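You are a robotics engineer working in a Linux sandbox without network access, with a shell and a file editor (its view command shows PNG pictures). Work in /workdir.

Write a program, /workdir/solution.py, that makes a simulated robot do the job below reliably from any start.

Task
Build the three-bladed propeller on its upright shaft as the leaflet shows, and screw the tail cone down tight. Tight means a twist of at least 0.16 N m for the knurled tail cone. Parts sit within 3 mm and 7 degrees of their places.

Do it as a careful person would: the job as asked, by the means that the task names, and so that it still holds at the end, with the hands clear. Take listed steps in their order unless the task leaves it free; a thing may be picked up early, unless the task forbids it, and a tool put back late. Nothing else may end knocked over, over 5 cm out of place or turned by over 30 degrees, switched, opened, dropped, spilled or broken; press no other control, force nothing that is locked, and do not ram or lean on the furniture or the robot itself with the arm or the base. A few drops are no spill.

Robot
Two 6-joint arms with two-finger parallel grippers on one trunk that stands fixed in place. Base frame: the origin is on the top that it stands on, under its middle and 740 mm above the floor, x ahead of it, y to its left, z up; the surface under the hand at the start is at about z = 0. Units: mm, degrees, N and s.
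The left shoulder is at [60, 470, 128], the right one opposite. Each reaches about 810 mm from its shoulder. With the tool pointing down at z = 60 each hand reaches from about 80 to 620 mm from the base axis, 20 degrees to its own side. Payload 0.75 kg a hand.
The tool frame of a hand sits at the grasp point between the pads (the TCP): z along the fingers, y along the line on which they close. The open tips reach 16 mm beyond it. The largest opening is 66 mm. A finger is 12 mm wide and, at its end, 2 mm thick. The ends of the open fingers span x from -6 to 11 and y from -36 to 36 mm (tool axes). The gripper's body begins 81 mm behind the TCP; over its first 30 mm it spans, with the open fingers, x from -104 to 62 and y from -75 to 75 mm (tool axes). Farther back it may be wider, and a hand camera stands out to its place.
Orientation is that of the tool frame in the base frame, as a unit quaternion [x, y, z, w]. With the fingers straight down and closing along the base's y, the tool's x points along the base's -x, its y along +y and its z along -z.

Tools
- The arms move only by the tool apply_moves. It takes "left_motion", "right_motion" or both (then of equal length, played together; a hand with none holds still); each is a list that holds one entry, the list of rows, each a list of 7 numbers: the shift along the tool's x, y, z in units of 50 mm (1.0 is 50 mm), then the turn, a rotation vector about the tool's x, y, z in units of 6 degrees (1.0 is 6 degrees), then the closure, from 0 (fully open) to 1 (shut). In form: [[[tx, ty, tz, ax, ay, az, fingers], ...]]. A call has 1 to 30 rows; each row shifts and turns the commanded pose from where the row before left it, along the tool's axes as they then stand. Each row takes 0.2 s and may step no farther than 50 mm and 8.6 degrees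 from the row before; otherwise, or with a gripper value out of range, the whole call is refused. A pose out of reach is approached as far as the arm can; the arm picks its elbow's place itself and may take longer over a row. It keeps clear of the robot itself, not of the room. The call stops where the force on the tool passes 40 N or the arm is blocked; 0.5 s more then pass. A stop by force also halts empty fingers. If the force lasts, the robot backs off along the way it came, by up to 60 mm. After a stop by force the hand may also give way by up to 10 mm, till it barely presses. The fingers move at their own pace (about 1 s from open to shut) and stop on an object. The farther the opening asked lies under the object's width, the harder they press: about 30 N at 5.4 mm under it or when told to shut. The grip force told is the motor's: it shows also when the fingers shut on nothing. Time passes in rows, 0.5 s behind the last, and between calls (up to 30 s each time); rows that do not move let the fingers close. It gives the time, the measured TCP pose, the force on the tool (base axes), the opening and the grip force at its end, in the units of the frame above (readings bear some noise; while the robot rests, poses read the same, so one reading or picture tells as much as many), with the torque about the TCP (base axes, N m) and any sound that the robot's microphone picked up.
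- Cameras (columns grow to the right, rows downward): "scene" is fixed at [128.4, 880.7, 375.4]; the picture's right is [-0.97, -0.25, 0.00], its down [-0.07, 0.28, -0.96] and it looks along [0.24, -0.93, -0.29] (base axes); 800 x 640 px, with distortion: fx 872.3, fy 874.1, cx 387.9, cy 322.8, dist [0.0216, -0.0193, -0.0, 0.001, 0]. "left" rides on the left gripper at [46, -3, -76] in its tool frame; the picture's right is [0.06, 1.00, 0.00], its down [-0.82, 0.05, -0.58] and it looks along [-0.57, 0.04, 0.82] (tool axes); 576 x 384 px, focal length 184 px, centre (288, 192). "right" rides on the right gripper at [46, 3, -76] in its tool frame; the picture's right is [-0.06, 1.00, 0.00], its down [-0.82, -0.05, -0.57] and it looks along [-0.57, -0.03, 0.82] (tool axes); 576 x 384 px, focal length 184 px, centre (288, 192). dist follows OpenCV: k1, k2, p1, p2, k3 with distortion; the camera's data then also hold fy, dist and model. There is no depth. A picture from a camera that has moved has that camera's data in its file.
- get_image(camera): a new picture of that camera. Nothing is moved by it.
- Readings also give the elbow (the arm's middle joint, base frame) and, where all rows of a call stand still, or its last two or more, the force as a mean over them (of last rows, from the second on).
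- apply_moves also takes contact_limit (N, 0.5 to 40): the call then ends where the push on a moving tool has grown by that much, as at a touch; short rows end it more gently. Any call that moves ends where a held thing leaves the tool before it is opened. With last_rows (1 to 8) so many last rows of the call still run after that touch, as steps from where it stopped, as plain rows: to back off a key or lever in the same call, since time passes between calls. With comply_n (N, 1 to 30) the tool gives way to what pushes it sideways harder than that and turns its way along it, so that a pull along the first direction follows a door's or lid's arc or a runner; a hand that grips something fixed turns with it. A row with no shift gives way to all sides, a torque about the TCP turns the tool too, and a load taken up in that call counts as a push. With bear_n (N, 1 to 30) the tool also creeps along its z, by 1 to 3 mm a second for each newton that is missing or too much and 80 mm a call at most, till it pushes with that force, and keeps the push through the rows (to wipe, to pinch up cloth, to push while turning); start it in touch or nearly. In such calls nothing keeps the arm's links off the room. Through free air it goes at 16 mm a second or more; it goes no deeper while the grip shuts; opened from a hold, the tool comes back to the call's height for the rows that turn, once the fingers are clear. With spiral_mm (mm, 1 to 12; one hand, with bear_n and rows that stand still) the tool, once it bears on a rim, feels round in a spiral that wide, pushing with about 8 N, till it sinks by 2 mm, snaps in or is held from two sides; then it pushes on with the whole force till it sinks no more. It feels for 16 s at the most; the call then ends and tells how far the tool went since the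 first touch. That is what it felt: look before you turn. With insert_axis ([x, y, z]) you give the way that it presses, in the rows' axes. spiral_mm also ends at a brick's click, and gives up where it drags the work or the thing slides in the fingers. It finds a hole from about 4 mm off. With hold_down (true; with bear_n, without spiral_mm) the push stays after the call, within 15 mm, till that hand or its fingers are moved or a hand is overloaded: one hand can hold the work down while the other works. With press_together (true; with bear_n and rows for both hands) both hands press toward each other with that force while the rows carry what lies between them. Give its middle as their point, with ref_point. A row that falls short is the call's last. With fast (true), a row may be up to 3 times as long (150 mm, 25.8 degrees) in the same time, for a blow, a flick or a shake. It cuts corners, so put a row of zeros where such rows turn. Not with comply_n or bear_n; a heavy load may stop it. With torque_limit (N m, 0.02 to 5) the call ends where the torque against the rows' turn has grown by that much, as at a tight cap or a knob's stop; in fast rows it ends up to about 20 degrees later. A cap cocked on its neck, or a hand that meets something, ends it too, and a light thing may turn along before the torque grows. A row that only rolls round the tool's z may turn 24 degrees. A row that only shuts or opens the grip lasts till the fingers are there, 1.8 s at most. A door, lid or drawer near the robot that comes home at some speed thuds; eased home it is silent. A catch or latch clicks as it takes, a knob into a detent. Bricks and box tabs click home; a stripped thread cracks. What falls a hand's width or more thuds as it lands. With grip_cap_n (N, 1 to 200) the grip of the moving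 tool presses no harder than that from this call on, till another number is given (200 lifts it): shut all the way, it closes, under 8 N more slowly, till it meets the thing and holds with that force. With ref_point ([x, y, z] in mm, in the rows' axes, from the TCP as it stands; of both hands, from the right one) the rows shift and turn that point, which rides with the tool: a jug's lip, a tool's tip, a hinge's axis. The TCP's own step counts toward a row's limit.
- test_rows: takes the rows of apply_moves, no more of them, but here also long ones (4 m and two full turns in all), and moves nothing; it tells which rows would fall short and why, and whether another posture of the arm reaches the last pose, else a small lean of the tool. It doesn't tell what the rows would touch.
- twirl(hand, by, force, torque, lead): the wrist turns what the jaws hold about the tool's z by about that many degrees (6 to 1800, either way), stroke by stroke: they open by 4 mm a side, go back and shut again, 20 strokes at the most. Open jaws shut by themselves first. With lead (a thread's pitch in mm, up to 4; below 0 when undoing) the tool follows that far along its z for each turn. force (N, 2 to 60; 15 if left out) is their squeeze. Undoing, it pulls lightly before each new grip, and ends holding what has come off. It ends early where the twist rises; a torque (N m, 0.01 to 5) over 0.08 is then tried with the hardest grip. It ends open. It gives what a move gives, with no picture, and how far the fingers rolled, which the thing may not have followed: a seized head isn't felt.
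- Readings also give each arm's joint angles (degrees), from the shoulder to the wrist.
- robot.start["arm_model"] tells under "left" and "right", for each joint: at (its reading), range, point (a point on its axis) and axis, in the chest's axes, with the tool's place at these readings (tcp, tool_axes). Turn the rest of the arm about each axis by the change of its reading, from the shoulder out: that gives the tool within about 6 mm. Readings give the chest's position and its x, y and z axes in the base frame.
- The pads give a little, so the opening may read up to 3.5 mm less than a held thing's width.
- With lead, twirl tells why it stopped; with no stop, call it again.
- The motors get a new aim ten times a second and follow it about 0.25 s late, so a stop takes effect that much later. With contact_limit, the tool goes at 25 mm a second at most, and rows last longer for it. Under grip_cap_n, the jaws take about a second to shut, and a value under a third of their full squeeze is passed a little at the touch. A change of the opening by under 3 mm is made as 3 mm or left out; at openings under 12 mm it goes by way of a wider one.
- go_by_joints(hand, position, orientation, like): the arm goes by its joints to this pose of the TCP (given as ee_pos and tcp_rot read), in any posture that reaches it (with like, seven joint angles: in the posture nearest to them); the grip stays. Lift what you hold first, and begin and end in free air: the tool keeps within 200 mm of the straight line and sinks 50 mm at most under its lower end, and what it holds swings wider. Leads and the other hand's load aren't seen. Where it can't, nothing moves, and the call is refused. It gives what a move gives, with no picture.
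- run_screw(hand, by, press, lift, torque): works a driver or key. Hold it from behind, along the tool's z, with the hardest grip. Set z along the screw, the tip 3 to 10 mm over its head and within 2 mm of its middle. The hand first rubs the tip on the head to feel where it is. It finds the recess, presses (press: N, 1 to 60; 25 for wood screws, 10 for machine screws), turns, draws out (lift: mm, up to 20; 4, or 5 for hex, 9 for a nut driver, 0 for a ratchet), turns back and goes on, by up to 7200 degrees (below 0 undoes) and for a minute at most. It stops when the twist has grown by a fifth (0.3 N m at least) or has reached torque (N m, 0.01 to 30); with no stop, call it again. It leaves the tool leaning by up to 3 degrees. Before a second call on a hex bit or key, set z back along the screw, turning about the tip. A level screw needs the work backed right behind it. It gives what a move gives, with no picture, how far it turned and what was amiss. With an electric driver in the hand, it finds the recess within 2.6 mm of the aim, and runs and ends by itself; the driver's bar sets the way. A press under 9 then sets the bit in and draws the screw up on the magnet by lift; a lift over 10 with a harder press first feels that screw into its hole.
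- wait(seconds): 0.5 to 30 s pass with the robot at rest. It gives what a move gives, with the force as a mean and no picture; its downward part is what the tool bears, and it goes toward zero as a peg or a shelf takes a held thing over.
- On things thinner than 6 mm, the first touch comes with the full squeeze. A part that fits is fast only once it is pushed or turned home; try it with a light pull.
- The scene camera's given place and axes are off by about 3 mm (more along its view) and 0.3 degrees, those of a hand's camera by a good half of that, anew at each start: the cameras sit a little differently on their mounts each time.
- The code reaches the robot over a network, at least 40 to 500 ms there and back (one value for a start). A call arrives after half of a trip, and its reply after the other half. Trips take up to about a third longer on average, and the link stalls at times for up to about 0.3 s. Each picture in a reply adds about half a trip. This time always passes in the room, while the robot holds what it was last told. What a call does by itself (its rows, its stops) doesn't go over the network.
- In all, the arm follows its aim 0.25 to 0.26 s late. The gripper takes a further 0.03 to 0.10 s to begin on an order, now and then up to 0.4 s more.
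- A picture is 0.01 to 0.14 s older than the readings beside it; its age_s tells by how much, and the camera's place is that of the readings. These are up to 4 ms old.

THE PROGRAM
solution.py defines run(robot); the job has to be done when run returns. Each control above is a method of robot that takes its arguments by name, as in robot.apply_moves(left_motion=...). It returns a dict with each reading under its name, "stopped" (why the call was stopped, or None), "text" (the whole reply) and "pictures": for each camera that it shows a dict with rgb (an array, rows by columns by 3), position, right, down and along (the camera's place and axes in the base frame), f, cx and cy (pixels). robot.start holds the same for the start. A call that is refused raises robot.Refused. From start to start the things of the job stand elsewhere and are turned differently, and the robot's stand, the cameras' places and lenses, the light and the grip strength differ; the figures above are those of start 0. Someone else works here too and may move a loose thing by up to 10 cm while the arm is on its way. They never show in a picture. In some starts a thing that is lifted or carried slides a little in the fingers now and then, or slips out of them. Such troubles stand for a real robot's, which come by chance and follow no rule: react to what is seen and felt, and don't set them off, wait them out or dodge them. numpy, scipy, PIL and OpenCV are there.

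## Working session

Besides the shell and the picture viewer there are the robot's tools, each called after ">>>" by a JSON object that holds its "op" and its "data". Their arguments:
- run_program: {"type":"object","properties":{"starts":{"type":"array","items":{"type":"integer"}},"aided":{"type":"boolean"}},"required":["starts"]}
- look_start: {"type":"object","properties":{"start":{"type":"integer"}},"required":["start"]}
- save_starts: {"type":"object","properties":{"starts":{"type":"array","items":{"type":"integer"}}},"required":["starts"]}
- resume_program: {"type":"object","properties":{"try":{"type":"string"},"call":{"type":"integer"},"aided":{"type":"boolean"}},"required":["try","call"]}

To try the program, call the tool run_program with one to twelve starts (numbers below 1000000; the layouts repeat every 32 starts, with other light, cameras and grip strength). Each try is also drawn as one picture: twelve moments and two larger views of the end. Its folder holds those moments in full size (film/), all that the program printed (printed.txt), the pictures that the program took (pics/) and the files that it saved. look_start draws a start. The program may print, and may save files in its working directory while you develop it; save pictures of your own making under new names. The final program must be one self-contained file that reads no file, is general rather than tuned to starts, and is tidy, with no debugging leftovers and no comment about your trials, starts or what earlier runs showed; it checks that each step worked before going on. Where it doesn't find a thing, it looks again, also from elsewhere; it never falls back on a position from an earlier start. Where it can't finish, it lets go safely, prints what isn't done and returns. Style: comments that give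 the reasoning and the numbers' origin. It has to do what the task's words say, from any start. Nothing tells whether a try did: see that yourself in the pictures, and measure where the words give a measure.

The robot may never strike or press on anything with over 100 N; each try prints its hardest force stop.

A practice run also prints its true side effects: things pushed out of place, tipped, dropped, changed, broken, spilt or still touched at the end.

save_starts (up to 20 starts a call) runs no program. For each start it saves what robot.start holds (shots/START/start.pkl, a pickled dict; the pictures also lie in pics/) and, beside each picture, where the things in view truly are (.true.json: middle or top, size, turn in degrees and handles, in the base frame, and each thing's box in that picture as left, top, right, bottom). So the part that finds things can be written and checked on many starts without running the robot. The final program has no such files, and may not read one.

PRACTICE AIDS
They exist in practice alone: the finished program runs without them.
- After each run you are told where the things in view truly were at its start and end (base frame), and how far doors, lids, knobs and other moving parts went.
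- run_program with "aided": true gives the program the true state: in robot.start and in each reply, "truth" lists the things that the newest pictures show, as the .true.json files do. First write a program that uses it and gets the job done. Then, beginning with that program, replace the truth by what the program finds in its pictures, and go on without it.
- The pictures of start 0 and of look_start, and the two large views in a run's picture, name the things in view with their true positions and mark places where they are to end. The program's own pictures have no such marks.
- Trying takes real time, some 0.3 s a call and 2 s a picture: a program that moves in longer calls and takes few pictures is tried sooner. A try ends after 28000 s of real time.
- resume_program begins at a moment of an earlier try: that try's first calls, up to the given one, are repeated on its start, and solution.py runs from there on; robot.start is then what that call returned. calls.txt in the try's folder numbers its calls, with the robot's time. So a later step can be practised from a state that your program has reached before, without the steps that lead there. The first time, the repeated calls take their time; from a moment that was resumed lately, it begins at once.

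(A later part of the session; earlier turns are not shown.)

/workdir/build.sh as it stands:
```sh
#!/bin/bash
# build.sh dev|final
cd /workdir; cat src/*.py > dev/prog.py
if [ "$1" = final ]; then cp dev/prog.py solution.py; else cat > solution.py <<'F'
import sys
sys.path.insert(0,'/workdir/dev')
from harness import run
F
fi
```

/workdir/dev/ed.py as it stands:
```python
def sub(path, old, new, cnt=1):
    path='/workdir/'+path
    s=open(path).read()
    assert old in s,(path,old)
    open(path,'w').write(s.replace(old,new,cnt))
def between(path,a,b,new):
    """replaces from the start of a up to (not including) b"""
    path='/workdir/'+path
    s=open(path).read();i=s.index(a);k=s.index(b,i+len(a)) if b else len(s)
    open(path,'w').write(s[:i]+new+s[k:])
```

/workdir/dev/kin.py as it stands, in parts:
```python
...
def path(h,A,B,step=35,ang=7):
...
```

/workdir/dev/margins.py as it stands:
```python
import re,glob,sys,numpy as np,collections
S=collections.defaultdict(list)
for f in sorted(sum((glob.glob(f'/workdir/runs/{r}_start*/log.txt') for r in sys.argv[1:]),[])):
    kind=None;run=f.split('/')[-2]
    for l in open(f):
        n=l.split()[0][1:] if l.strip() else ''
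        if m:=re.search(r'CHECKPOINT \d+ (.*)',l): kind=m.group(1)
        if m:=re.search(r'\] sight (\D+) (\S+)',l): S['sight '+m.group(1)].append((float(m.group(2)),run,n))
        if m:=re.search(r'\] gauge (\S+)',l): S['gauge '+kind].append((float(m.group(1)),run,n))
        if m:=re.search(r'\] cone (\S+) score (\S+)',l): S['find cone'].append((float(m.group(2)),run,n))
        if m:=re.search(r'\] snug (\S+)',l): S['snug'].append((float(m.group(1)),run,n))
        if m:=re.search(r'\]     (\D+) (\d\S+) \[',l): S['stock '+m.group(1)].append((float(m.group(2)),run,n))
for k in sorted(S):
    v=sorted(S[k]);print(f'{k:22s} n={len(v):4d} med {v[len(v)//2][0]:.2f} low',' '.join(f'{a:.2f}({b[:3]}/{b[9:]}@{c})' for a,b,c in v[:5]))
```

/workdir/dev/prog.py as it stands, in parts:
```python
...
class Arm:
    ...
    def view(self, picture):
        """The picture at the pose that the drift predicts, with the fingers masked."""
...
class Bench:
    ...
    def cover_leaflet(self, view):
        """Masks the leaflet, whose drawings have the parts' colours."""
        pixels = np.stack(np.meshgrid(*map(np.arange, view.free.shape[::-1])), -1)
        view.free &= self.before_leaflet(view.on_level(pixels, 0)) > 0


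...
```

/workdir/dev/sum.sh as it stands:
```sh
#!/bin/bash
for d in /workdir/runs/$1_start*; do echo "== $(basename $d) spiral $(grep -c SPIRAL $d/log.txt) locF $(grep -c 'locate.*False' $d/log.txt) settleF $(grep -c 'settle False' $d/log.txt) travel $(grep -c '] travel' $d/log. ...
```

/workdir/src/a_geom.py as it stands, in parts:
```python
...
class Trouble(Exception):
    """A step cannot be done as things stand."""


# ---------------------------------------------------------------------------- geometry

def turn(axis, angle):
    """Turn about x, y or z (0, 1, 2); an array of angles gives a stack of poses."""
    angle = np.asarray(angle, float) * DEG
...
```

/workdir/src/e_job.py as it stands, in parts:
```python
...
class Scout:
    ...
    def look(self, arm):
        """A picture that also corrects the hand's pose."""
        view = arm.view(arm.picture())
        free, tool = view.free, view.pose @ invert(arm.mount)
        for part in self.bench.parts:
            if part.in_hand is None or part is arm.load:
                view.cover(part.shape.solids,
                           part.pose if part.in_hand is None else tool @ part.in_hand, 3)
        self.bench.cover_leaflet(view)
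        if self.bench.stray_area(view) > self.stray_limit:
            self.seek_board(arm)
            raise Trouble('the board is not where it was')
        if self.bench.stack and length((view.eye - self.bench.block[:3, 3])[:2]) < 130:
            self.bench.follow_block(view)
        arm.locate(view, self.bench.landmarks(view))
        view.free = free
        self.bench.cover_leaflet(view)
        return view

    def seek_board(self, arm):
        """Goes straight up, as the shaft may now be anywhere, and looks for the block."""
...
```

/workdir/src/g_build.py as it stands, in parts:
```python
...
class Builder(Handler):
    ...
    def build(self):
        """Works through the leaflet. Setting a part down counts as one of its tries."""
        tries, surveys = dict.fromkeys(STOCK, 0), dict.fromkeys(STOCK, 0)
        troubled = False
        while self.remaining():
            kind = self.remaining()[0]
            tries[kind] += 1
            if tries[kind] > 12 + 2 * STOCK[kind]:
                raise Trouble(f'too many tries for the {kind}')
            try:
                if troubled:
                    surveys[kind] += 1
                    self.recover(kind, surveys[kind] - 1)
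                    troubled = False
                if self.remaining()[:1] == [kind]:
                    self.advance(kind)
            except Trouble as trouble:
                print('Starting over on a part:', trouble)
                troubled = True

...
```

```bash
cd /workdir && python3 - <<'E'
import sys; sys.path.insert(0,'dev')
from ed import *
sub('src/e_job.py','''        view.free = free
        self.bench.cover_leaflet(view)
        return view
''','''        view.free = free
        if arm.load is None:  # a held part may show in front of the leaflet
            self.bench.cover_leaflet(view)
        return view
''')
sub('src/a_geom.py','''    """A step cannot be done as things stand."""

''','''    """A step cannot be done as things stand."""


# A picture with nothing to fit in it can also end a step, by an empty or singular array.
SETBACKS = (Trouble, ValueError, cv2.error)

''')
sub('src/g_build.py','''            except Trouble as trouble:
                print('Starting over''','''            except SETBACKS as trouble:
                print('Starting over''')
sub('src/g_build.py','''            except Trouble as trouble:
                print(f'The {arm.side}''','''            except SETBACKS as trouble:
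                print(f'The {arm.side}''')
sub('src/g_build.py','''    except Trouble as trouble:
        print(f'Given up''','''    except SETBACKS as trouble:
        print(f'Given up''')
E
./build.sh dev && python3 -c "
import sys; sys.path.insert(0,'dev'); import harness; print('ok')"
```

```text
ok
```

>>> {"op": "run_program", "data": {"starts": [136,137,138,139,140,141,142,143,144,145,146,147]}}

```text
start 136: the program ran to its end; ended at 777 s after 484 calls; force stops 0; side effects: none; picture: runs/040_start136/film.png
truly, at the start (base frame, mm): flanged stern bearing middle [234.0, 284.0, 14.0], turned -1.0 degrees; red thrust washer middle [270.0, 180.0, 22.0], turned -90.0 degrees; dowelled hub half middle [366.0, 110.0, 29.0], turned -41.0 degrees; propeller vane middle [197.0, 52.0, 10.0], turned 62.0 degrees; propeller vane middle [343.0, -197.0, 30.0], turned -90.0 degrees; propeller vane middle [465.0, 152.0, 15.0], turned 20.0 degrees; toothed hub half middle [360.0, 190.0, 22.0], turned -90.0 degrees; knurled tail cone middle [492.0, 31.0, 14.0], turned 112.0 degrees; blue shaft block middle [320.0, -25.0, 64.0], turned -90.0 degrees; propeller board middle [345.0, -25.0, 18.0], turned -90.0 degrees; yellow duster middle [328.0, 456.0, 13.0], its own corners [[216.0, 380.0, 1.0], [433.0, 386.0, 1.0], [429.0, 541.0, 1.0], [228.0, 540.0, 1.0]], 40% lying open; propeller leaflet middle [625.0, -25.0, 133.0], turned -90.0 degrees
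truly, at the end (base frame, mm): flanged stern bearing middle [320.0, -25.0, 52.0], turned -94.0 degrees; dowelled hub half middle [320.0, -25.0, 81.0], turned 30.0 degrees; propeller vane middle [361.0, -2.0, 85.0], turned 29.0 degrees; propeller vane middle [279.0, -2.0, 85.0], turned 150.0 degrees; propeller vane middle [320.0, -72.0, 85.0], turned -91.0 degrees; toothed hub half middle [320.0, -25.0, 92.0], turned -90.0 degrees; knurled tail cone middle [320.0, -25.0, 122.0], turned -106.0 degrees; yellow duster middle [328.0, 456.0, 13.0], its own corners [[216.0, 380.0, 1.0], [433.0, 386.0, 1.0], [429.0, 541.0, 1.0], [228.0, 540.0, 1.0]], 40% lying open; red tape gun middle [344.0, 729.0, 29.0], turned 10.0 degrees; propeller leaflet middle [625.0, -25.0, 133.0], turned -90.0 degrees; blue shaft block middle [320.0, -25.0, 64.0], turned -90.0 degrees; propeller board middle [345.0, -25.0, 18.0], turned -90.0 degrees
BUILT

start 137: the program ran to its end; ended at 801 s after 516 calls; force stops 0; side effects: none; picture: runs/040_start137/film.png
truly, at the start (base frame, mm): flanged stern bearing middle [254.0, 163.0, 26.0], turned 177.0 degrees; red thrust washer middle [270.0, 280.0, 22.0], turned -90.0 degrees; dowelled hub half middle [467.0, 262.0, 23.0], turned 161.0 degrees; propeller vane middle [181.0, -62.0, 6.0], turned 1.0 degrees; propeller vane middle [343.0, -97.0, 30.0], turned -90.0 degrees; propeller vane middle [425.0, 84.0, 18.0], turned 106.0 degrees; toothed hub half middle [360.0, 290.0, 22.0], turned -90.0 degrees; knurled tail cone middle [512.0, 185.0, 14.0], turned -9.0 degrees; blue shaft block middle [320.0, 75.0, 64.0], turned -90.0 degrees; propeller board middle [345.0, 75.0, 18.0], turned -90.0 degrees; propeller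 leaflet middle [625.0, 75.0, 133.0], turned -90.0 degrees; yellow duster middle [329.0, 556.0, 13.0], its own corners [[216.0, 480.0, 1.0], [433.0, 486.0, 1.0], [429.0, 641.0, 1.0], [228.0, 640.0, 1.0]], 40% lying open
truly, at the end (base frame, mm): flanged stern bearing middle [320.0, 75.0, 52.0], turned -180.0 degrees; red thrust washer middle [320.0, 75.0, 68.0], turned -101.0 degrees; dowelled hub half middle [320.0, 75.0, 81.0], turned 149.0 degrees; propeller vane middle [361.0, 98.0, 85.0], turned 30.0 degrees; propeller vane middle [320.0, 28.0, 85.0], turned -90.0 degrees; propeller vane middle [280.0, 99.0, 85.0], turned 150.0 degrees; toothed hub half middle [320.0, 75.0, 92.0], turned -90.0 degrees; knurled tail cone middle [320.0, 75.0, 122.0], turned -72.0 degrees; yellow duster middle [329.0, 556.0, 13.0], its own corners [[216.0, 480.0, 1.0], [433.0, 486.0, 1.0], [429.0, 641.0, 1.0], [228.0, 640.0, 1.0]], 40% lying open; propeller leaflet middle [625.0, 75.0, 133.0], turned -90.0 degrees; blue shaft block middle [320.0, 75.0, 64.0], turned -90.0 degrees; propeller board middle [345.0, 75.0, 18.0], turned -90.0 degrees
BUILT

start 138: the program ran to its end; ended at 771 s after 475 calls; force stops 0; side effects: none; picture: runs/040_start138/film.png
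truly, at the start (base frame, mm): flanged stern bearing middle [311.0, 337.0, 26.0], turned -41.0 degrees; red thrust washer middle [270.0, 280.0, 22.0], turned -90.0 degrees; dowelled hub half middle [481.0, 146.0, 19.0], turned 104.0 degrees; propeller vane middle [207.0, -92.0, 12.0], turned 60.0 degrees; propeller vane middle [321.0, -97.0, 21.0], turned 19.0 degrees; propeller vane middle [464.0, 38.0, 17.0], turned 52.0 degrees; toothed hub half middle [438.0, 305.0, 22.0], turned -45.0 degrees; knurled tail cone middle [345.0, 272.0, 26.0], turned 159.0 degrees; blue shaft block middle [320.0, 75.0, 64.0], turned -90.0 degrees; propeller board middle [345.0, 75.0, 18.0], turned -90.0 degrees; yellow duster middle [328.0, 556.0, 13.0], its own corners [[216.0, 480.0, 1.0], [433.0, 486.0, 1.0], [429.0, 641.0, 1.0], [228.0, 640.0, 1.0]], 40% lying open; propeller leaflet middle [626.0, 93.0, 133.0], turned -89.0 degrees
truly, at the end (base frame, mm): flanged stern bearing middle [321.0, 74.0, 52.0], turned -71.0 degrees; dowelled hub half middle [321.0, 75.0, 81.0], turned -88.0 degrees; propeller vane middle [280.0, 97.0, 85.0], turned 151.0 degrees; propeller vane middle [322.0, 28.0, 85.0], turned -89.0 degrees; propeller vane middle [361.0, 99.0, 85.0], turned 31.0 degrees; toothed hub half middle [321.0, 74.0, 92.0], turned -89.0 degrees; knurled tail cone middle [321.0, 74.0, 122.0], turned -128.0 degrees; yellow duster middle [328.0, 556.0, 13.0], its own corners [[216.0, 480.0, 1.0], [433.0, 486.0, 1.0], [429.0, 641.0, 1.0], [228.0, 640.0, 1.0]], 40% lying open; propeller leaflet middle [626.0, 93.0, 133.0], turned -89.0 degrees; blue shaft block middle [321.0, 74.0, 64.0], turned -90.0 degrees; propeller board middle [345.0, 75.0, 18.0], turned -90.0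 degrees
BUILT

start 139: the program ran to its end; ended at 879 s after 468 calls; force stops 0; side effects: none; picture: runs/040_start139/film.png
truly, at the start (base frame, mm): flanged stern bearing middle [197.0, 42.0, 26.0], turned -96.0 degrees; red thrust washer middle [220.0, 130.0, 22.0], turned -90.0 degrees; dowelled hub half middle [308.0, 81.0, 27.0], turned -90.0 degrees; propeller vane middle [243.0, -259.0, 18.0], turned -6.0 degrees; propeller vane middle [394.0, 179.0, 18.0], turned 53.0 degrees; propeller vane middle [398.0, -244.0, 18.0], turned -108.0 degrees; toothed hub half middle [370.0, -59.0, 22.0], turned 90.0 degrees; knurled tail cone middle [379.0, 56.0, 26.0], turned -163.0 degrees; blue shaft block middle [270.0, -75.0, 64.0], turned -90.0 degrees; propeller board middle [295.0, -75.0, 18.0], turned -90.0 degrees; propeller leaflet middle [561.0, 0.0, 133.0], turned -88.0 degrees; yellow duster middle [278.0, 406.0, 13.0], its own corners [[166.0, 330.0, 1.0], [383.0, 336.0, 1.0], [379.0, 491.0, 1.0], [178.0, 490.0, 1.0]], 40% lying open
truly, at the end (base frame, mm): flanged stern bearing middle [270.0, -74.0, 52.0], turned -114.0 degrees; red thrust washer middle [271.0, -74.0, 68.0], turned -102.0 degrees; dowelled hub half middle [270.0, -74.0, 81.0], turned 149.0 degrees; propeller vane middle [311.0, -51.0, 85.0], turned 30.0 degrees; propeller vane middle [270.0, -121.0, 85.0], turned -90.0 degrees; propeller vane middle [230.0, -50.0, 85.0], turned 149.0 degrees; toothed hub half middle [270.0, -74.0, 92.0], turned 150.0 degrees; knurled tail cone middle [270.0, -74.0, 122.0], turned 10.0 degrees; propeller board middle [295.0, -74.0, 18.0], turned -90.0 degrees; blue shaft block middle [270.0, -74.0, 64.0], turned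 -90.0 degrees; propeller leaflet middle [561.0, 0.0, 133.0], turned -88.0 degrees
BUILT

start 140: the program ran to its end; ended at 884 s after 506 calls; force stops 0; side effects: none; picture: runs/040_start140/film.png
truly, at the start (base frame, mm): flanged stern bearing middle [396.0, 208.0, 26.0], turned -147.0 degrees; red thrust washer middle [270.0, 180.0, 22.0], turned -90.0 degrees; dowelled hub half middle [421.0, 42.0, 23.0], turned 76.0 degrees; propeller vane middle [216.0, -238.0, 14.0], turned -38.0 degrees; propeller vane middle [342.0, -204.0, 18.0], turned -52.0 degrees; propeller vane middle [486.0, -167.0, 10.0], turned -107.0 degrees; toothed hub half middle [478.0, -50.0, 20.0], turned -162.0 degrees; knurled tail cone middle [407.0, 151.0, 26.0], turned -166.0 degrees; blue shaft block middle [320.0, -25.0, 64.0], turned -90.0 degrees; propeller board middle [345.0, -25.0, 18.0], turned -90.0 degrees; propeller leaflet middle [628.0, -29.0, 133.0], turned -90.0 degrees; yellow duster middle [329.0, 456.0, 13.0], its own corners [[216.0, 380.0, 1.0], [433.0, 386.0, 1.0], [429.0, 541.0, 1.0], [228.0, 540.0, 1.0]], 40% lying open
truly, at the end (base frame, mm): flanged stern bearing middle [320.0, -24.0, 52.0], turned -169.0 degrees; red thrust washer middle [321.0, -24.0, 68.0], turned -90.0 degrees; dowelled hub half middle [321.0, -24.0, 81.0], turned 29.0 degrees; propeller vane middle [320.0, -71.0, 85.0], turned -91.0 degrees; propeller vane middle [280.0, 0.0, 85.0], turned 149.0 degrees; propeller vane middle [361.0, -1.0, 85.0], turned 29.0 degrees; toothed hub half middle [321.0, -24.0, 92.0], turned 150.0 degrees; knurled tail cone middle [320.0, -24.0, 122.0], turned -136.0 degrees; propeller leaflet middle [628.0, -29.0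, 133.0], turned -90.0 degrees; blue shaft block middle [320.0, -24.0, 64.0], turned -90.0 degrees; propeller board middle [345.0, -25.0, 18.0], turned -90.0 degrees
BUILT

start 141: the program ran to its end; ended at 826 s after 472 calls; force stops 0; side effects: none; picture: runs/040_start141/film.png
truly, at the start (base frame, mm): flanged stern bearing middle [304.0, 338.0, 26.0], turned -63.0 degrees; red thrust washer middle [270.0, 280.0, 22.0], turned -90.0 degrees; dowelled hub half middle [430.0, 166.0, 23.0], turned 6.0 degrees; propeller vane middle [221.0, 104.0, 16.0], turned -96.0 degrees; propeller vane middle [332.0, -132.0, 18.0], turned 83.0 degrees; propeller vane middle [431.0, 63.0, 18.0], turned 177.0 degrees; toothed hub half middle [443.0, 294.0, 22.0], turned -161.0 degrees; knurled tail cone middle [377.0, 308.0, 26.0], turned 90.0 degrees; blue shaft block middle [320.0, 75.0, 64.0], turned -90.0 degrees; propeller board middle [345.0, 75.0, 18.0], turned -90.0 degrees; yellow duster middle [329.0, 556.0, 13.0], its own corners [[216.0, 480.0, 1.0], [433.0, 486.0, 1.0], [429.0, 641.0, 1.0], [228.0, 640.0, 1.0]], 40% lying open; propeller leaflet middle [611.0, 86.0, 133.0], turned -94.0 degrees
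truly, at the end (base frame, mm): flanged stern bearing middle [320.0, 75.0, 52.0], turned -91.0 degrees; red thrust washer middle [321.0, 75.0, 68.0], turned -100.0 degrees; dowelled hub half middle [321.0, 75.0, 81.0], turned 30.0 degrees; propeller vane middle [321.0, 28.0, 85.0], turned -90.0 degrees; propeller vane middle [361.0, 98.0, 85.0], turned 30.0 degrees; propeller vane middle [280.0, 97.0, 85.0], turned 151.0 degrees; toothed hub half middle [321.0, 74.0, 92.0], turned 150.0 degrees; knurled tail cone middle [320.0, 75.0, 122.0], turned -122.0 degrees; yellow duster middle [329.0, 556.0, 13.0], its own corners [[216.0, 480.0, 1.0], [433.0, 486.0, 1.0], [429.0, 641.0, 1.0], [228.0, 640.0, 1.0]], 40% lying open; propeller leaflet middle [611.0, 86.0, 133.0], turned -94.0 degrees; blue shaft block middle [320.0, 75.0, 64.0], turned -90.0 degrees; propeller board middle [345.0, 75.0, 18.0], turned -90.0 degrees
BUILT

start 142: the program ran to its end; ended at 915 s after 525 calls; force stops 0; side effects: none; picture: runs/040_start142/film.png
truly, at the start (base frame, mm): flanged stern bearing middle [342.0, -24.0, 26.0], turned 75.0 degrees; red thrust washer middle [270.0, 280.0, 22.0], turned -90.0 degrees; dowelled hub half middle [454.0, -14.0, 23.0], turned 38.0 degrees; propeller vane middle [298.0, -107.0, 18.0], turned 168.0 degrees; propeller vane middle [376.0, -200.0, 16.0], turned -167.0 degrees; propeller vane middle [452.0, 160.0, 15.0], turned -177.0 degrees; toothed hub half middle [461.0, 82.0, 22.0], turned -96.0 degrees; knurled tail cone middle [440.0, 250.0, 26.0], turned -86.0 degrees; blue shaft block middle [320.0, 75.0, 64.0], turned -90.0 degrees; propeller board middle [345.0, 75.0, 18.0], turned -90.0 degrees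; propeller leaflet middle [616.0, 183.0, 133.0], turned -89.0 degrees
truly, at the end (base frame, mm): flanged stern bearing middle [320.0, 74.0, 52.0], turned 83.0 degrees; red thrust washer middle [320.0, 74.0, 68.0], turned -102.0 degrees; dowelled hub half middle [320.0, 74.0, 81.0], turned 28.0 degrees; propeller vane middle [362.0, 96.0, 85.0], turned 28.0 degrees; propeller vane middle [319.0, 27.0, 85.0], turned -91.0 degrees; propeller vane middle [280.0, 99.0, 85.0], turned 149.0 degrees; toothed hub half middle [320.0, 75.0, 92.0], turned -92.0 degrees; knurled tail cone middle [320.0, 75.0, 122.0], turned -80.0 degrees; yellow duster middle [329.0, 556.0, 13.0], its own corners [[216.0, 480.0, 1.0], [433.0, 486.0, 1.0], [429.0, 641.0, 1.0], [228.0, 640.0, 1.0]], 40% lying open; propeller leaflet middle [616.0, 183.0, 133.0], turned -89.0 degrees; blue shaft block middle [320.0, 75.0, 64.0], turned -90.0 degrees; propeller board middle [345.0, 75.0, 18.0], turned -90.0 degrees
Starting over on a part: stopped in row 8 (left hand): the held thing left the tool
BUILT

start 143: the program ran to its end; ended at 820 s after 501 calls; force stops 0; side effects: none; picture: runs/040_start143/film.png
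truly, at the start (base frame, mm): flanged stern bearing middle [228.0, 231.0, 26.0], turned -29.0 degrees; red thrust washer middle [270.0, 180.0, 22.0], turned -90.0 degrees; dowelled hub half middle [436.0, -39.0, 23.0], turned 54.0 degrees; propeller vane middle [191.0, -243.0, 6.0], turned 107.0 degrees; propeller vane middle [343.0, -197.0, 30.0], turned -90.0 degrees; propeller vane middle [440.0, 48.0, 18.0], turned 154.0 degrees; toothed hub half middle [478.0, 198.0, 18.0], turned -7.0 degrees; knurled tail cone middle [417.0, 131.0, 26.0], turned 98.0 degrees; blue shaft block middle [320.0, -25.0, 64.0], turned -90.0 degrees; propeller board middle [345.0, -25.0, 18.0], turned -90.0 degrees; propeller leaflet middle [621.0, -33.0, 133.0], turned -91.0 degrees; yellow duster middle [328.0, 456.0, 13.0], its own corners [[216.0, 380.0, 1.0], [433.0, 386.0, 1.0], [429.0, 541.0, 1.0], [228.0, 540.0, 1.0]], 40% lying open
truly, at the end (base frame, mm): flanged stern bearing middle [320.0, -25.0, 52.0], turned -40.0 degrees; dowelled hub half middle [320.0, -25.0, 81.0], turned 29.0 degrees; propeller vane middle [362.0, -2.0, 85.0], turned 29.0 degrees; propeller vane middle [319.0, -72.0, 85.0], turned -91.0 degrees; propeller vane middle [280.0, 0.0, 85.0], turned 149.0 degrees; toothed hub half middle [320.0, -25.0, 92.0], turned -91.0 degrees; knurled tail cone middle [320.0, -25.0, 122.0], turned -141.0 degrees; propeller leaflet middle [621.0, -33.0, 133.0], turned -91.0 degrees; blue shaft block middle [320.0, -25.0, 64.0], turned -90.0 degrees; propeller board middle [345.0, -25.0, 18.0], turned -90.0 degrees
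BUILT

start 144: the program ran to its end; ended at 812 s after 467 calls; force stops 0; side effects: none; picture: runs/040_start144/film.png
truly, at the start (base frame, mm): flanged stern bearing middle [264.0, 223.0, 26.0], turned -171.0 degrees; red thrust washer middle [270.0, 280.0, 22.0], turned -90.0 degrees; dowelled hub half middle [424.0, 141.0, 23.0], turned 115.0 degrees; propeller vane middle [173.0, 65.0, 6.0], turned 75.0 degrees; propeller vane middle [316.0, -198.0, 16.0], turned -170.0 degrees; propeller vane middle [441.0, -15.0, 18.0], turned -36.0 degrees; toothed hub half middle [382.0, 300.0, 22.0], turned -157.0 degrees; knurled tail cone middle [484.0, 235.0, 16.0], turned -160.0 degrees; blue shaft block middle [320.0, 75.0, 64.0], turned -90.0 degrees; propeller board middle [345.0, 75.0, 18.0], turned -90.0 degrees; propeller leaflet middle [626.0, 86.0, 133.0], turned -89.0 degrees; yellow duster middle [329.0, 556.0, 13.0], its own corners [[216.0, 480.0, 1.0], [433.0, 486.0, 1.0], [429.0, 641.0, 1.0], [228.0, 640.0, 1.0]], 40% lying open
truly, at the end (base frame, mm): flanged stern bearing middle [321.0, 75.0, 52.0], turned -172.0 degrees; dowelled hub half middle [320.0, 75.0, 81.0], turned 149.0 degrees; propeller vane middle [280.0, 99.0, 85.0], turned 149.0 degrees; propeller vane middle [361.0, 97.0, 85.0], turned 29.0 degrees; propeller vane middle [319.0, 28.0, 85.0], turned -91.0 degrees; toothed hub half middle [320.0, 74.0, 92.0], turned 149.0 degrees; knurled tail cone middle [320.0, 75.0, 122.0], turned -122.0 degrees; yellow duster middle [329.0, 556.0, 13.0], its own corners [[216.0, 480.0, 1.0], [433.0, 486.0, 1.0], [429.0, 641.0, 1.0], [228.0, 640.0, 1.0]], 40% lying open; propeller leaflet middle [626.0, 86.0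, 133.0], turned -89.0 degrees; blue shaft block middle [320.0, 75.0, 64.0], turned -90.0 degrees; propeller board middle [345.0, 75.0, 18.0], turned -90.0 degrees
BUILT

start 145: the program ran to its end; ended at 875 s after 548 calls; force stops 0; side effects: none; picture: runs/040_start145/film.png
truly, at the start (base frame, mm): flanged stern bearing middle [342.0, 275.0, 26.0], turned 98.0 degrees; red thrust washer middle [270.0, 230.0, 22.0], turned -90.0 degrees; dowelled hub half middle [435.0, 105.0, 23.0], turned 81.0 degrees; propeller vane middle [264.0, -189.0, 18.0], turned -104.0 degrees; propeller vane middle [423.0, -242.0, 16.0], turned -28.0 degrees; propeller vane middle [450.0, -146.0, 17.0], turned 2.0 degrees; toothed hub half middle [408.0, 234.0, 22.0], turned 7.0 degrees; knurled tail cone middle [454.0, -33.0, 26.0], turned -45.0 degrees; blue shaft block middle [320.0, 25.0, 64.0], turned -90.0 degrees; propeller board middle [345.0, 25.0, 18.0], turned -90.0 degrees; yellow duster middle [329.0, 506.0, 13.0], its own corners [[216.0, 430.0, 1.0], [433.0, 436.0, 1.0], [429.0, 591.0, 1.0], [228.0, 590.0, 1.0]], 40% lying open; propeller leaflet middle [621.0, 33.0, 133.0], turned -93.0 degrees
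truly, at the end (base frame, mm): flanged stern bearing middle [320.0, 25.0, 52.0], turned 84.0 degrees; red thrust washer middle [320.0, 25.0, 68.0], turned -120.0 degrees; dowelled hub half middle [320.0, 24.0, 81.0], turned 150.0 degrees; propeller vane middle [320.0, -23.0, 85.0], turned -91.0 degrees; propeller vane middle [361.0, 48.0, 85.0], turned 31.0 degrees; propeller vane middle [280.0, 48.0, 85.0], turned 149.0 degrees; toothed hub half middle [320.0, 25.0, 92.0], turned 30.0 degrees; knurled tail cone middle [320.0, 25.0, 122.0], turned 114.0 degrees; yellow duster middle [329.0, 506.0, 13.0], its own corners [[216.0, 430.0, 1.0], [433.0, 436.0, 1.0], [429.0, 591.0, 1.0], [228.0, 590.0, 1.0]], 40% lying open; red tape gun middle [344.0, 779.0, 29.0], turned 10.0 degrees; propeller leaflet middle [621.0, 33.0, 133.0], turned -93.0 degrees; blue shaft block middle [320.0, 25.0, 64.0], turned -90.0 degrees; propeller board middle [345.0, 25.0, 18.0], turned -90.0 degrees
Starting over on a part: the bearing is not where it was
BUILT

start 146: the program ran to its end; ended at 946 s after 533 calls; force stops 0; side effects: none; picture: runs/040_start146/film.png
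truly, at the start (base frame, mm): flanged stern bearing middle [188.0, 186.0, 14.0], turned -80.0 degrees; red thrust washer middle [270.0, 180.0, 22.0], turned -90.0 degrees; dowelled hub half middle [460.0, 7.0, 23.0], turned 103.0 degrees; propeller vane middle [183.0, -64.0, 6.0], turned -128.0 degrees; propeller vane middle [313.0, -219.0, 18.0], turned 131.0 degrees; propeller vane middle [457.0, -225.0, 18.0], turned 113.0 degrees; toothed hub half middle [402.0, 101.0, 22.0], turned 174.0 degrees; knurled tail cone middle [455.0, -120.0, 26.0], turned -18.0 degrees; blue shaft block middle [320.0, -25.0, 64.0], turned -90.0 degrees; propeller board middle [345.0, -25.0, 18.0], turned -90.0 degrees; propeller leaflet middle [613.0, -28.0, 133.0], turned -91.0 degrees; yellow duster middle [329.0, 456.0, 13.0], its own corners [[216.0, 380.0, 1.0], [433.0, 386.0, 1.0], [429.0, 541.0, 1.0], [228.0, 540.0, 1.0]], 40% lying open
truly, at the end (base frame, mm): flanged stern bearing middle [321.0, -24.0, 52.0], turned -42.0 degrees; red thrust washer middle [321.0, -24.0, 68.0], turned 179.0 degrees; dowelled hub half middle [321.0, -24.0, 81.0], turned 149.0 degrees; propeller vane middle [320.0, -71.0, 85.0], turned -91.0 degrees; propeller vane middle [281.0, 0.0, 85.0], turned 149.0 degrees; propeller vane middle [362.0, -2.0, 85.0], turned 28.0 degrees; toothed hub half middle [321.0, -24.0, 92.0], turned 149.0 degrees; knurled tail cone middle [321.0, -24.0, 122.0], turned -169.0 degrees; yellow duster middle [329.0, 456.0, 13.0], its own corners [[216.0, 380.0, 1.0], [433.0, 386.0, 1.0], [429.0, 541.0, 1.0], [228.0, 540.0, 1.0]], 40% lying open; red tape gun middle [344.0, 729.0, 29.0], turned 10.0 degrees; propeller leaflet middle [613.0, -28.0, 133.0],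 turned -91.0 degrees; blue shaft block middle [321.0, -24.0, 64.0], turned -90.0 degrees
BUILT

start 147: the program ran to its end; ended at 936 s after 574 calls; force stops 0; side effects: none; picture: runs/040_start147/film.png
truly, at the start (base frame, mm): flanged stern bearing middle [232.0, 88.0, 26.0], turned 175.0 degrees; red thrust washer middle [270.0, 180.0, 22.0], turned -90.0 degrees; dowelled hub half middle [442.0, -107.0, 23.0], turned 165.0 degrees; propeller vane middle [170.0, -15.0, 6.0], turned 123.0 degrees; propeller vane middle [347.0, -219.0, 18.0], turned -64.0 degrees; propeller vane middle [460.0, -242.0, 17.0], turned 28.0 degrees; toothed hub half middle [442.0, 192.0, 22.0], turned 80.0 degrees; knurled tail cone middle [443.0, -2.0, 26.0], turned 67.0 degrees; blue shaft block middle [320.0, -25.0, 64.0], turned -90.0 degrees; propeller board middle [345.0, -25.0, 18.0], turned -90.0 degrees; propeller leaflet middle [619.0, -10.0, 133.0], turned -89.0 degrees; yellow duster middle [329.0, 456.0, 13.0], its own corners [[216.0, 380.0, 1.0], [433.0, 386.0, 1.0], [429.0, 541.0, 1.0], [228.0, 540.0, 1.0]], 40% lying open
truly, at the end (base frame, mm): flanged stern bearing middle [321.0, -25.0, 52.0], turned -174.0 degrees; dowelled hub half middle [321.0, -25.0, 81.0], turned 151.0 degrees; propeller vane middle [280.0, -1.0, 85.0], turned 150.0 degrees; propeller vane middle [321.0, -72.0, 85.0], turned -89.0 degrees; propeller vane middle [361.0, -1.0, 85.0], turned 30.0 degrees; toothed hub half middle [321.0, -25.0, 92.0], turned 30.0 degrees; knurled tail cone middle [320.0, -25.0, 122.0], turned -123.0 degrees; propeller leaflet middle [619.0, -10.0, 133.0], turned -89.0 degrees; blue shaft block middle [320.0, -25.0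, 64.0], turned -90.0 degrees; propeller board middle [345.0, -25.0, 18.0], turned -90.0 degrees
Starting over on a part: stopped in row 7 (right hand): the held thing left the tool
BUILT
```

```bash
cd /workdir; export OMP_NUM_THREADS=1 OPENBLAS_NUM_THREADS=1 && bash dev/sum.sh 040; python3 dev/margins.py 040
```

```text
== 040_start136 spiral 0 locF 0 settleF 5 travel 0 setdown 1 wall 1038 cpu 104
[473 758s] snug 0.339 roll -137.5
== 040_start137 spiral 0 locF 0 settleF 2 travel 0 setdown 2 wall 1090 cpu 102
[179 254s] RETAKE vane
[505 784s] snug 0.329 roll -150.0
== 040_start138 spiral 0 locF 1 settleF 2 travel 0 setdown 1 wall 999 cpu 73
[464 752s] snug 0.352 roll -136.3
== 040_start139 spiral 0 locF 0 settleF 0 travel 0 setdown 1 wall 1155 cpu 88
[456 854s] snug 0.325 roll -150.1
== 040_start140 spiral 0 locF 0 settleF 3 travel 0 setdown 2 wall 1241 cpu 109
[224 374s] LOWER FAILED vane 0
[494 862s] snug 0.349 roll -150.6
== 040_start141 spiral 0 locF 1 settleF 6 travel 1 setdown 1 wall 1055 cpu 79
[461 807s] snug 0.332 roll -149.7
== 040_start142 spiral 0 locF 0 settleF 1 travel 0 setdown 1 wall 1175 cpu 107
[43 87s] STOP stopped in row 8 (left hand): the held thing left the tool; the commanded pose is now the measured one []
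[43 87s] TROUBLE stopped in row 8 (left hand): the held thing left the tool
[514 897s] snug 0.355 roll -141.0
== 040_start143 spiral 0 locF 0 settleF 7 travel 0 setdown 1 wall 1095 cpu 91
[68 124s] stray 256
[489 799s] snug 0.334 roll -143.6
== 040_start144 spiral 0 locF 0 settleF 2 travel 1 setdown 1 wall 1063 cpu 83
[456 792s] snug 0.349 roll -141.0
== 040_start145 spiral 0 locF 0 settleF 4 travel 1 setdown 1 wall 1130 cpu 128
[32 0s] TROUBLE the bearing is not where it was
[318 478s] BLOCK [-1.2  1.9  2. ]
[338 512s] BLOCK [ 0. -0.  0.]
[537 858s] snug 0.325 roll -142.8
== 040_start146 spiral 0 locF 0 settleF 7 travel 0 setdown 2 wall 1182 cpu 120
[521 923s] snug 0.323 roll -144.3
== 040_start147 spiral 0 locF 0 settleF 8 travel 0 setdown 1 wall 1201 cpu 106
[187 306s] STOP stopped in row 7 (right hand): the held thing left the tool; the commanded pose is now the measured one []
[187 306s] TROUBLE stopped in row 7 (right hand): the held thing left the tool
[562 914s] snug 0.321 roll -147.4
find cone              n= 108 med 0.62 low 0.51(040/140@490) 0.52(040/140@466) 0.56(040/139@426) 0.56(040/140@424) 0.56(040/140@449)
gauge bearing          n=  75 med 0.73 low 0.59(040/145@81) 0.60(040/141@46) 0.64(040/137@44) 0.64(040/138@42) 0.66(040/141@49)
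gauge cone             n=  79 med 0.59 low 0.36(040/145@430) 0.40(040/147@446) 0.41(040/137@421) 0.41(040/146@408) 0.45(040/139@340)
gauge dowelled half    n=  74 med 0.58 low 0.50(040/139@136) 0.50(040/139@141) 0.51(040/139@130) 0.52(040/139@143) 0.52(040/141@125)
gauge toothed half     n=  75 med 0.66 low 0.53(040/143@323) 0.57(040/137@303) 0.57(040/143@321) 0.57(040/145@358) 0.58(040/147@368)
gauge vane             n= 195 med 0.69 low 0.45(040/140@175) 0.45(040/141@180) 0.46(040/136@172) 0.46(040/140@173) 0.46(040/141@178)
gauge washer           n=  78 med 0.70 low 0.61(040/141@94) 0.61(040/142@148) 0.61(040/145@144) 0.61(040/145@153) 0.62(040/137@85)
sight bearing          n=  13 med 1.08 low 0.87(040/146@32) 1.03(040/136@32) 1.03(040/141@32) 1.04(040/145@71) 1.06(040/139@31)
sight cone             n=  26 med 0.75 low 0.45(040/141@360) 0.46(040/147@434) 0.49(040/145@421) 0.50(040/137@411) 0.50(040/140@396)
sight dowelled half    n=  12 med 0.98 low 0.88(040/139@115) 0.90(040/145@166) 0.92(040/137@109) 0.93(040/141@116) 0.96(040/142@172)
sight toothed half     n=  12 med 1.12 low 1.04(040/138@279) 1.08(040/143@297) 1.09(040/139@280) 1.09(040/145@348) 1.11(040/136@277)
sight vane             n=  38 med 1.11 low 0.88(040/137@203) 0.93(040/146@162) 0.94(040/143@215) 0.97(040/145@259) 0.99(040/147@176)
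sight washer           n=  12 med 1.11 low 1.08(040/145@110) 1.09(040/140@71) 1.09(040/146@76) 1.10(040/147@82) 1.11(040/136@75)
snug                   n=  12 med 0.33 low 0.32(040/147@562) 0.32(040/146@521) 0.33(040/139@456) 0.33(040/145@537) 0.33(040/137@505)
stock bearing          n=  14 med 0.98 low 0.71(040/146@26) 0.86(040/141@26) 0.91(040/139@26) 0.91(040/145@26) 0.93(040/147@26)
stock cone             n=  15 med 0.70 low 0.59(040/140@26) 0.60(040/139@26) 0.61(040/141@26) 0.65(040/145@26) 0.67(040/145@65)
stock dowelled half    n=  14 med 1.00 low 0.69(040/138@26) 0.89(040/145@26) 0.89(040/145@65) 0.91(040/137@26) 0.93(040/139@26)
stock toothed half     n=  15 med 1.13 low 0.93(040/140@26) 1.04(040/143@26) 1.07(040/141@26) 1.09(040/139@26) 1.09(040/145@65)
stock vane             n=  45 med 1.10 low 0.91(040/141@26) 0.91(040/147@26) 0.92(040/147@222) 0.94(040/141@26) 0.94(040/146@26)
stock washer           n=  14 med 1.12 low 1.06(040/137@26) 1.06(040/141@26) 1.07(040/139@26) 1.08(040/145@26) 1.08(040/145@65)
```

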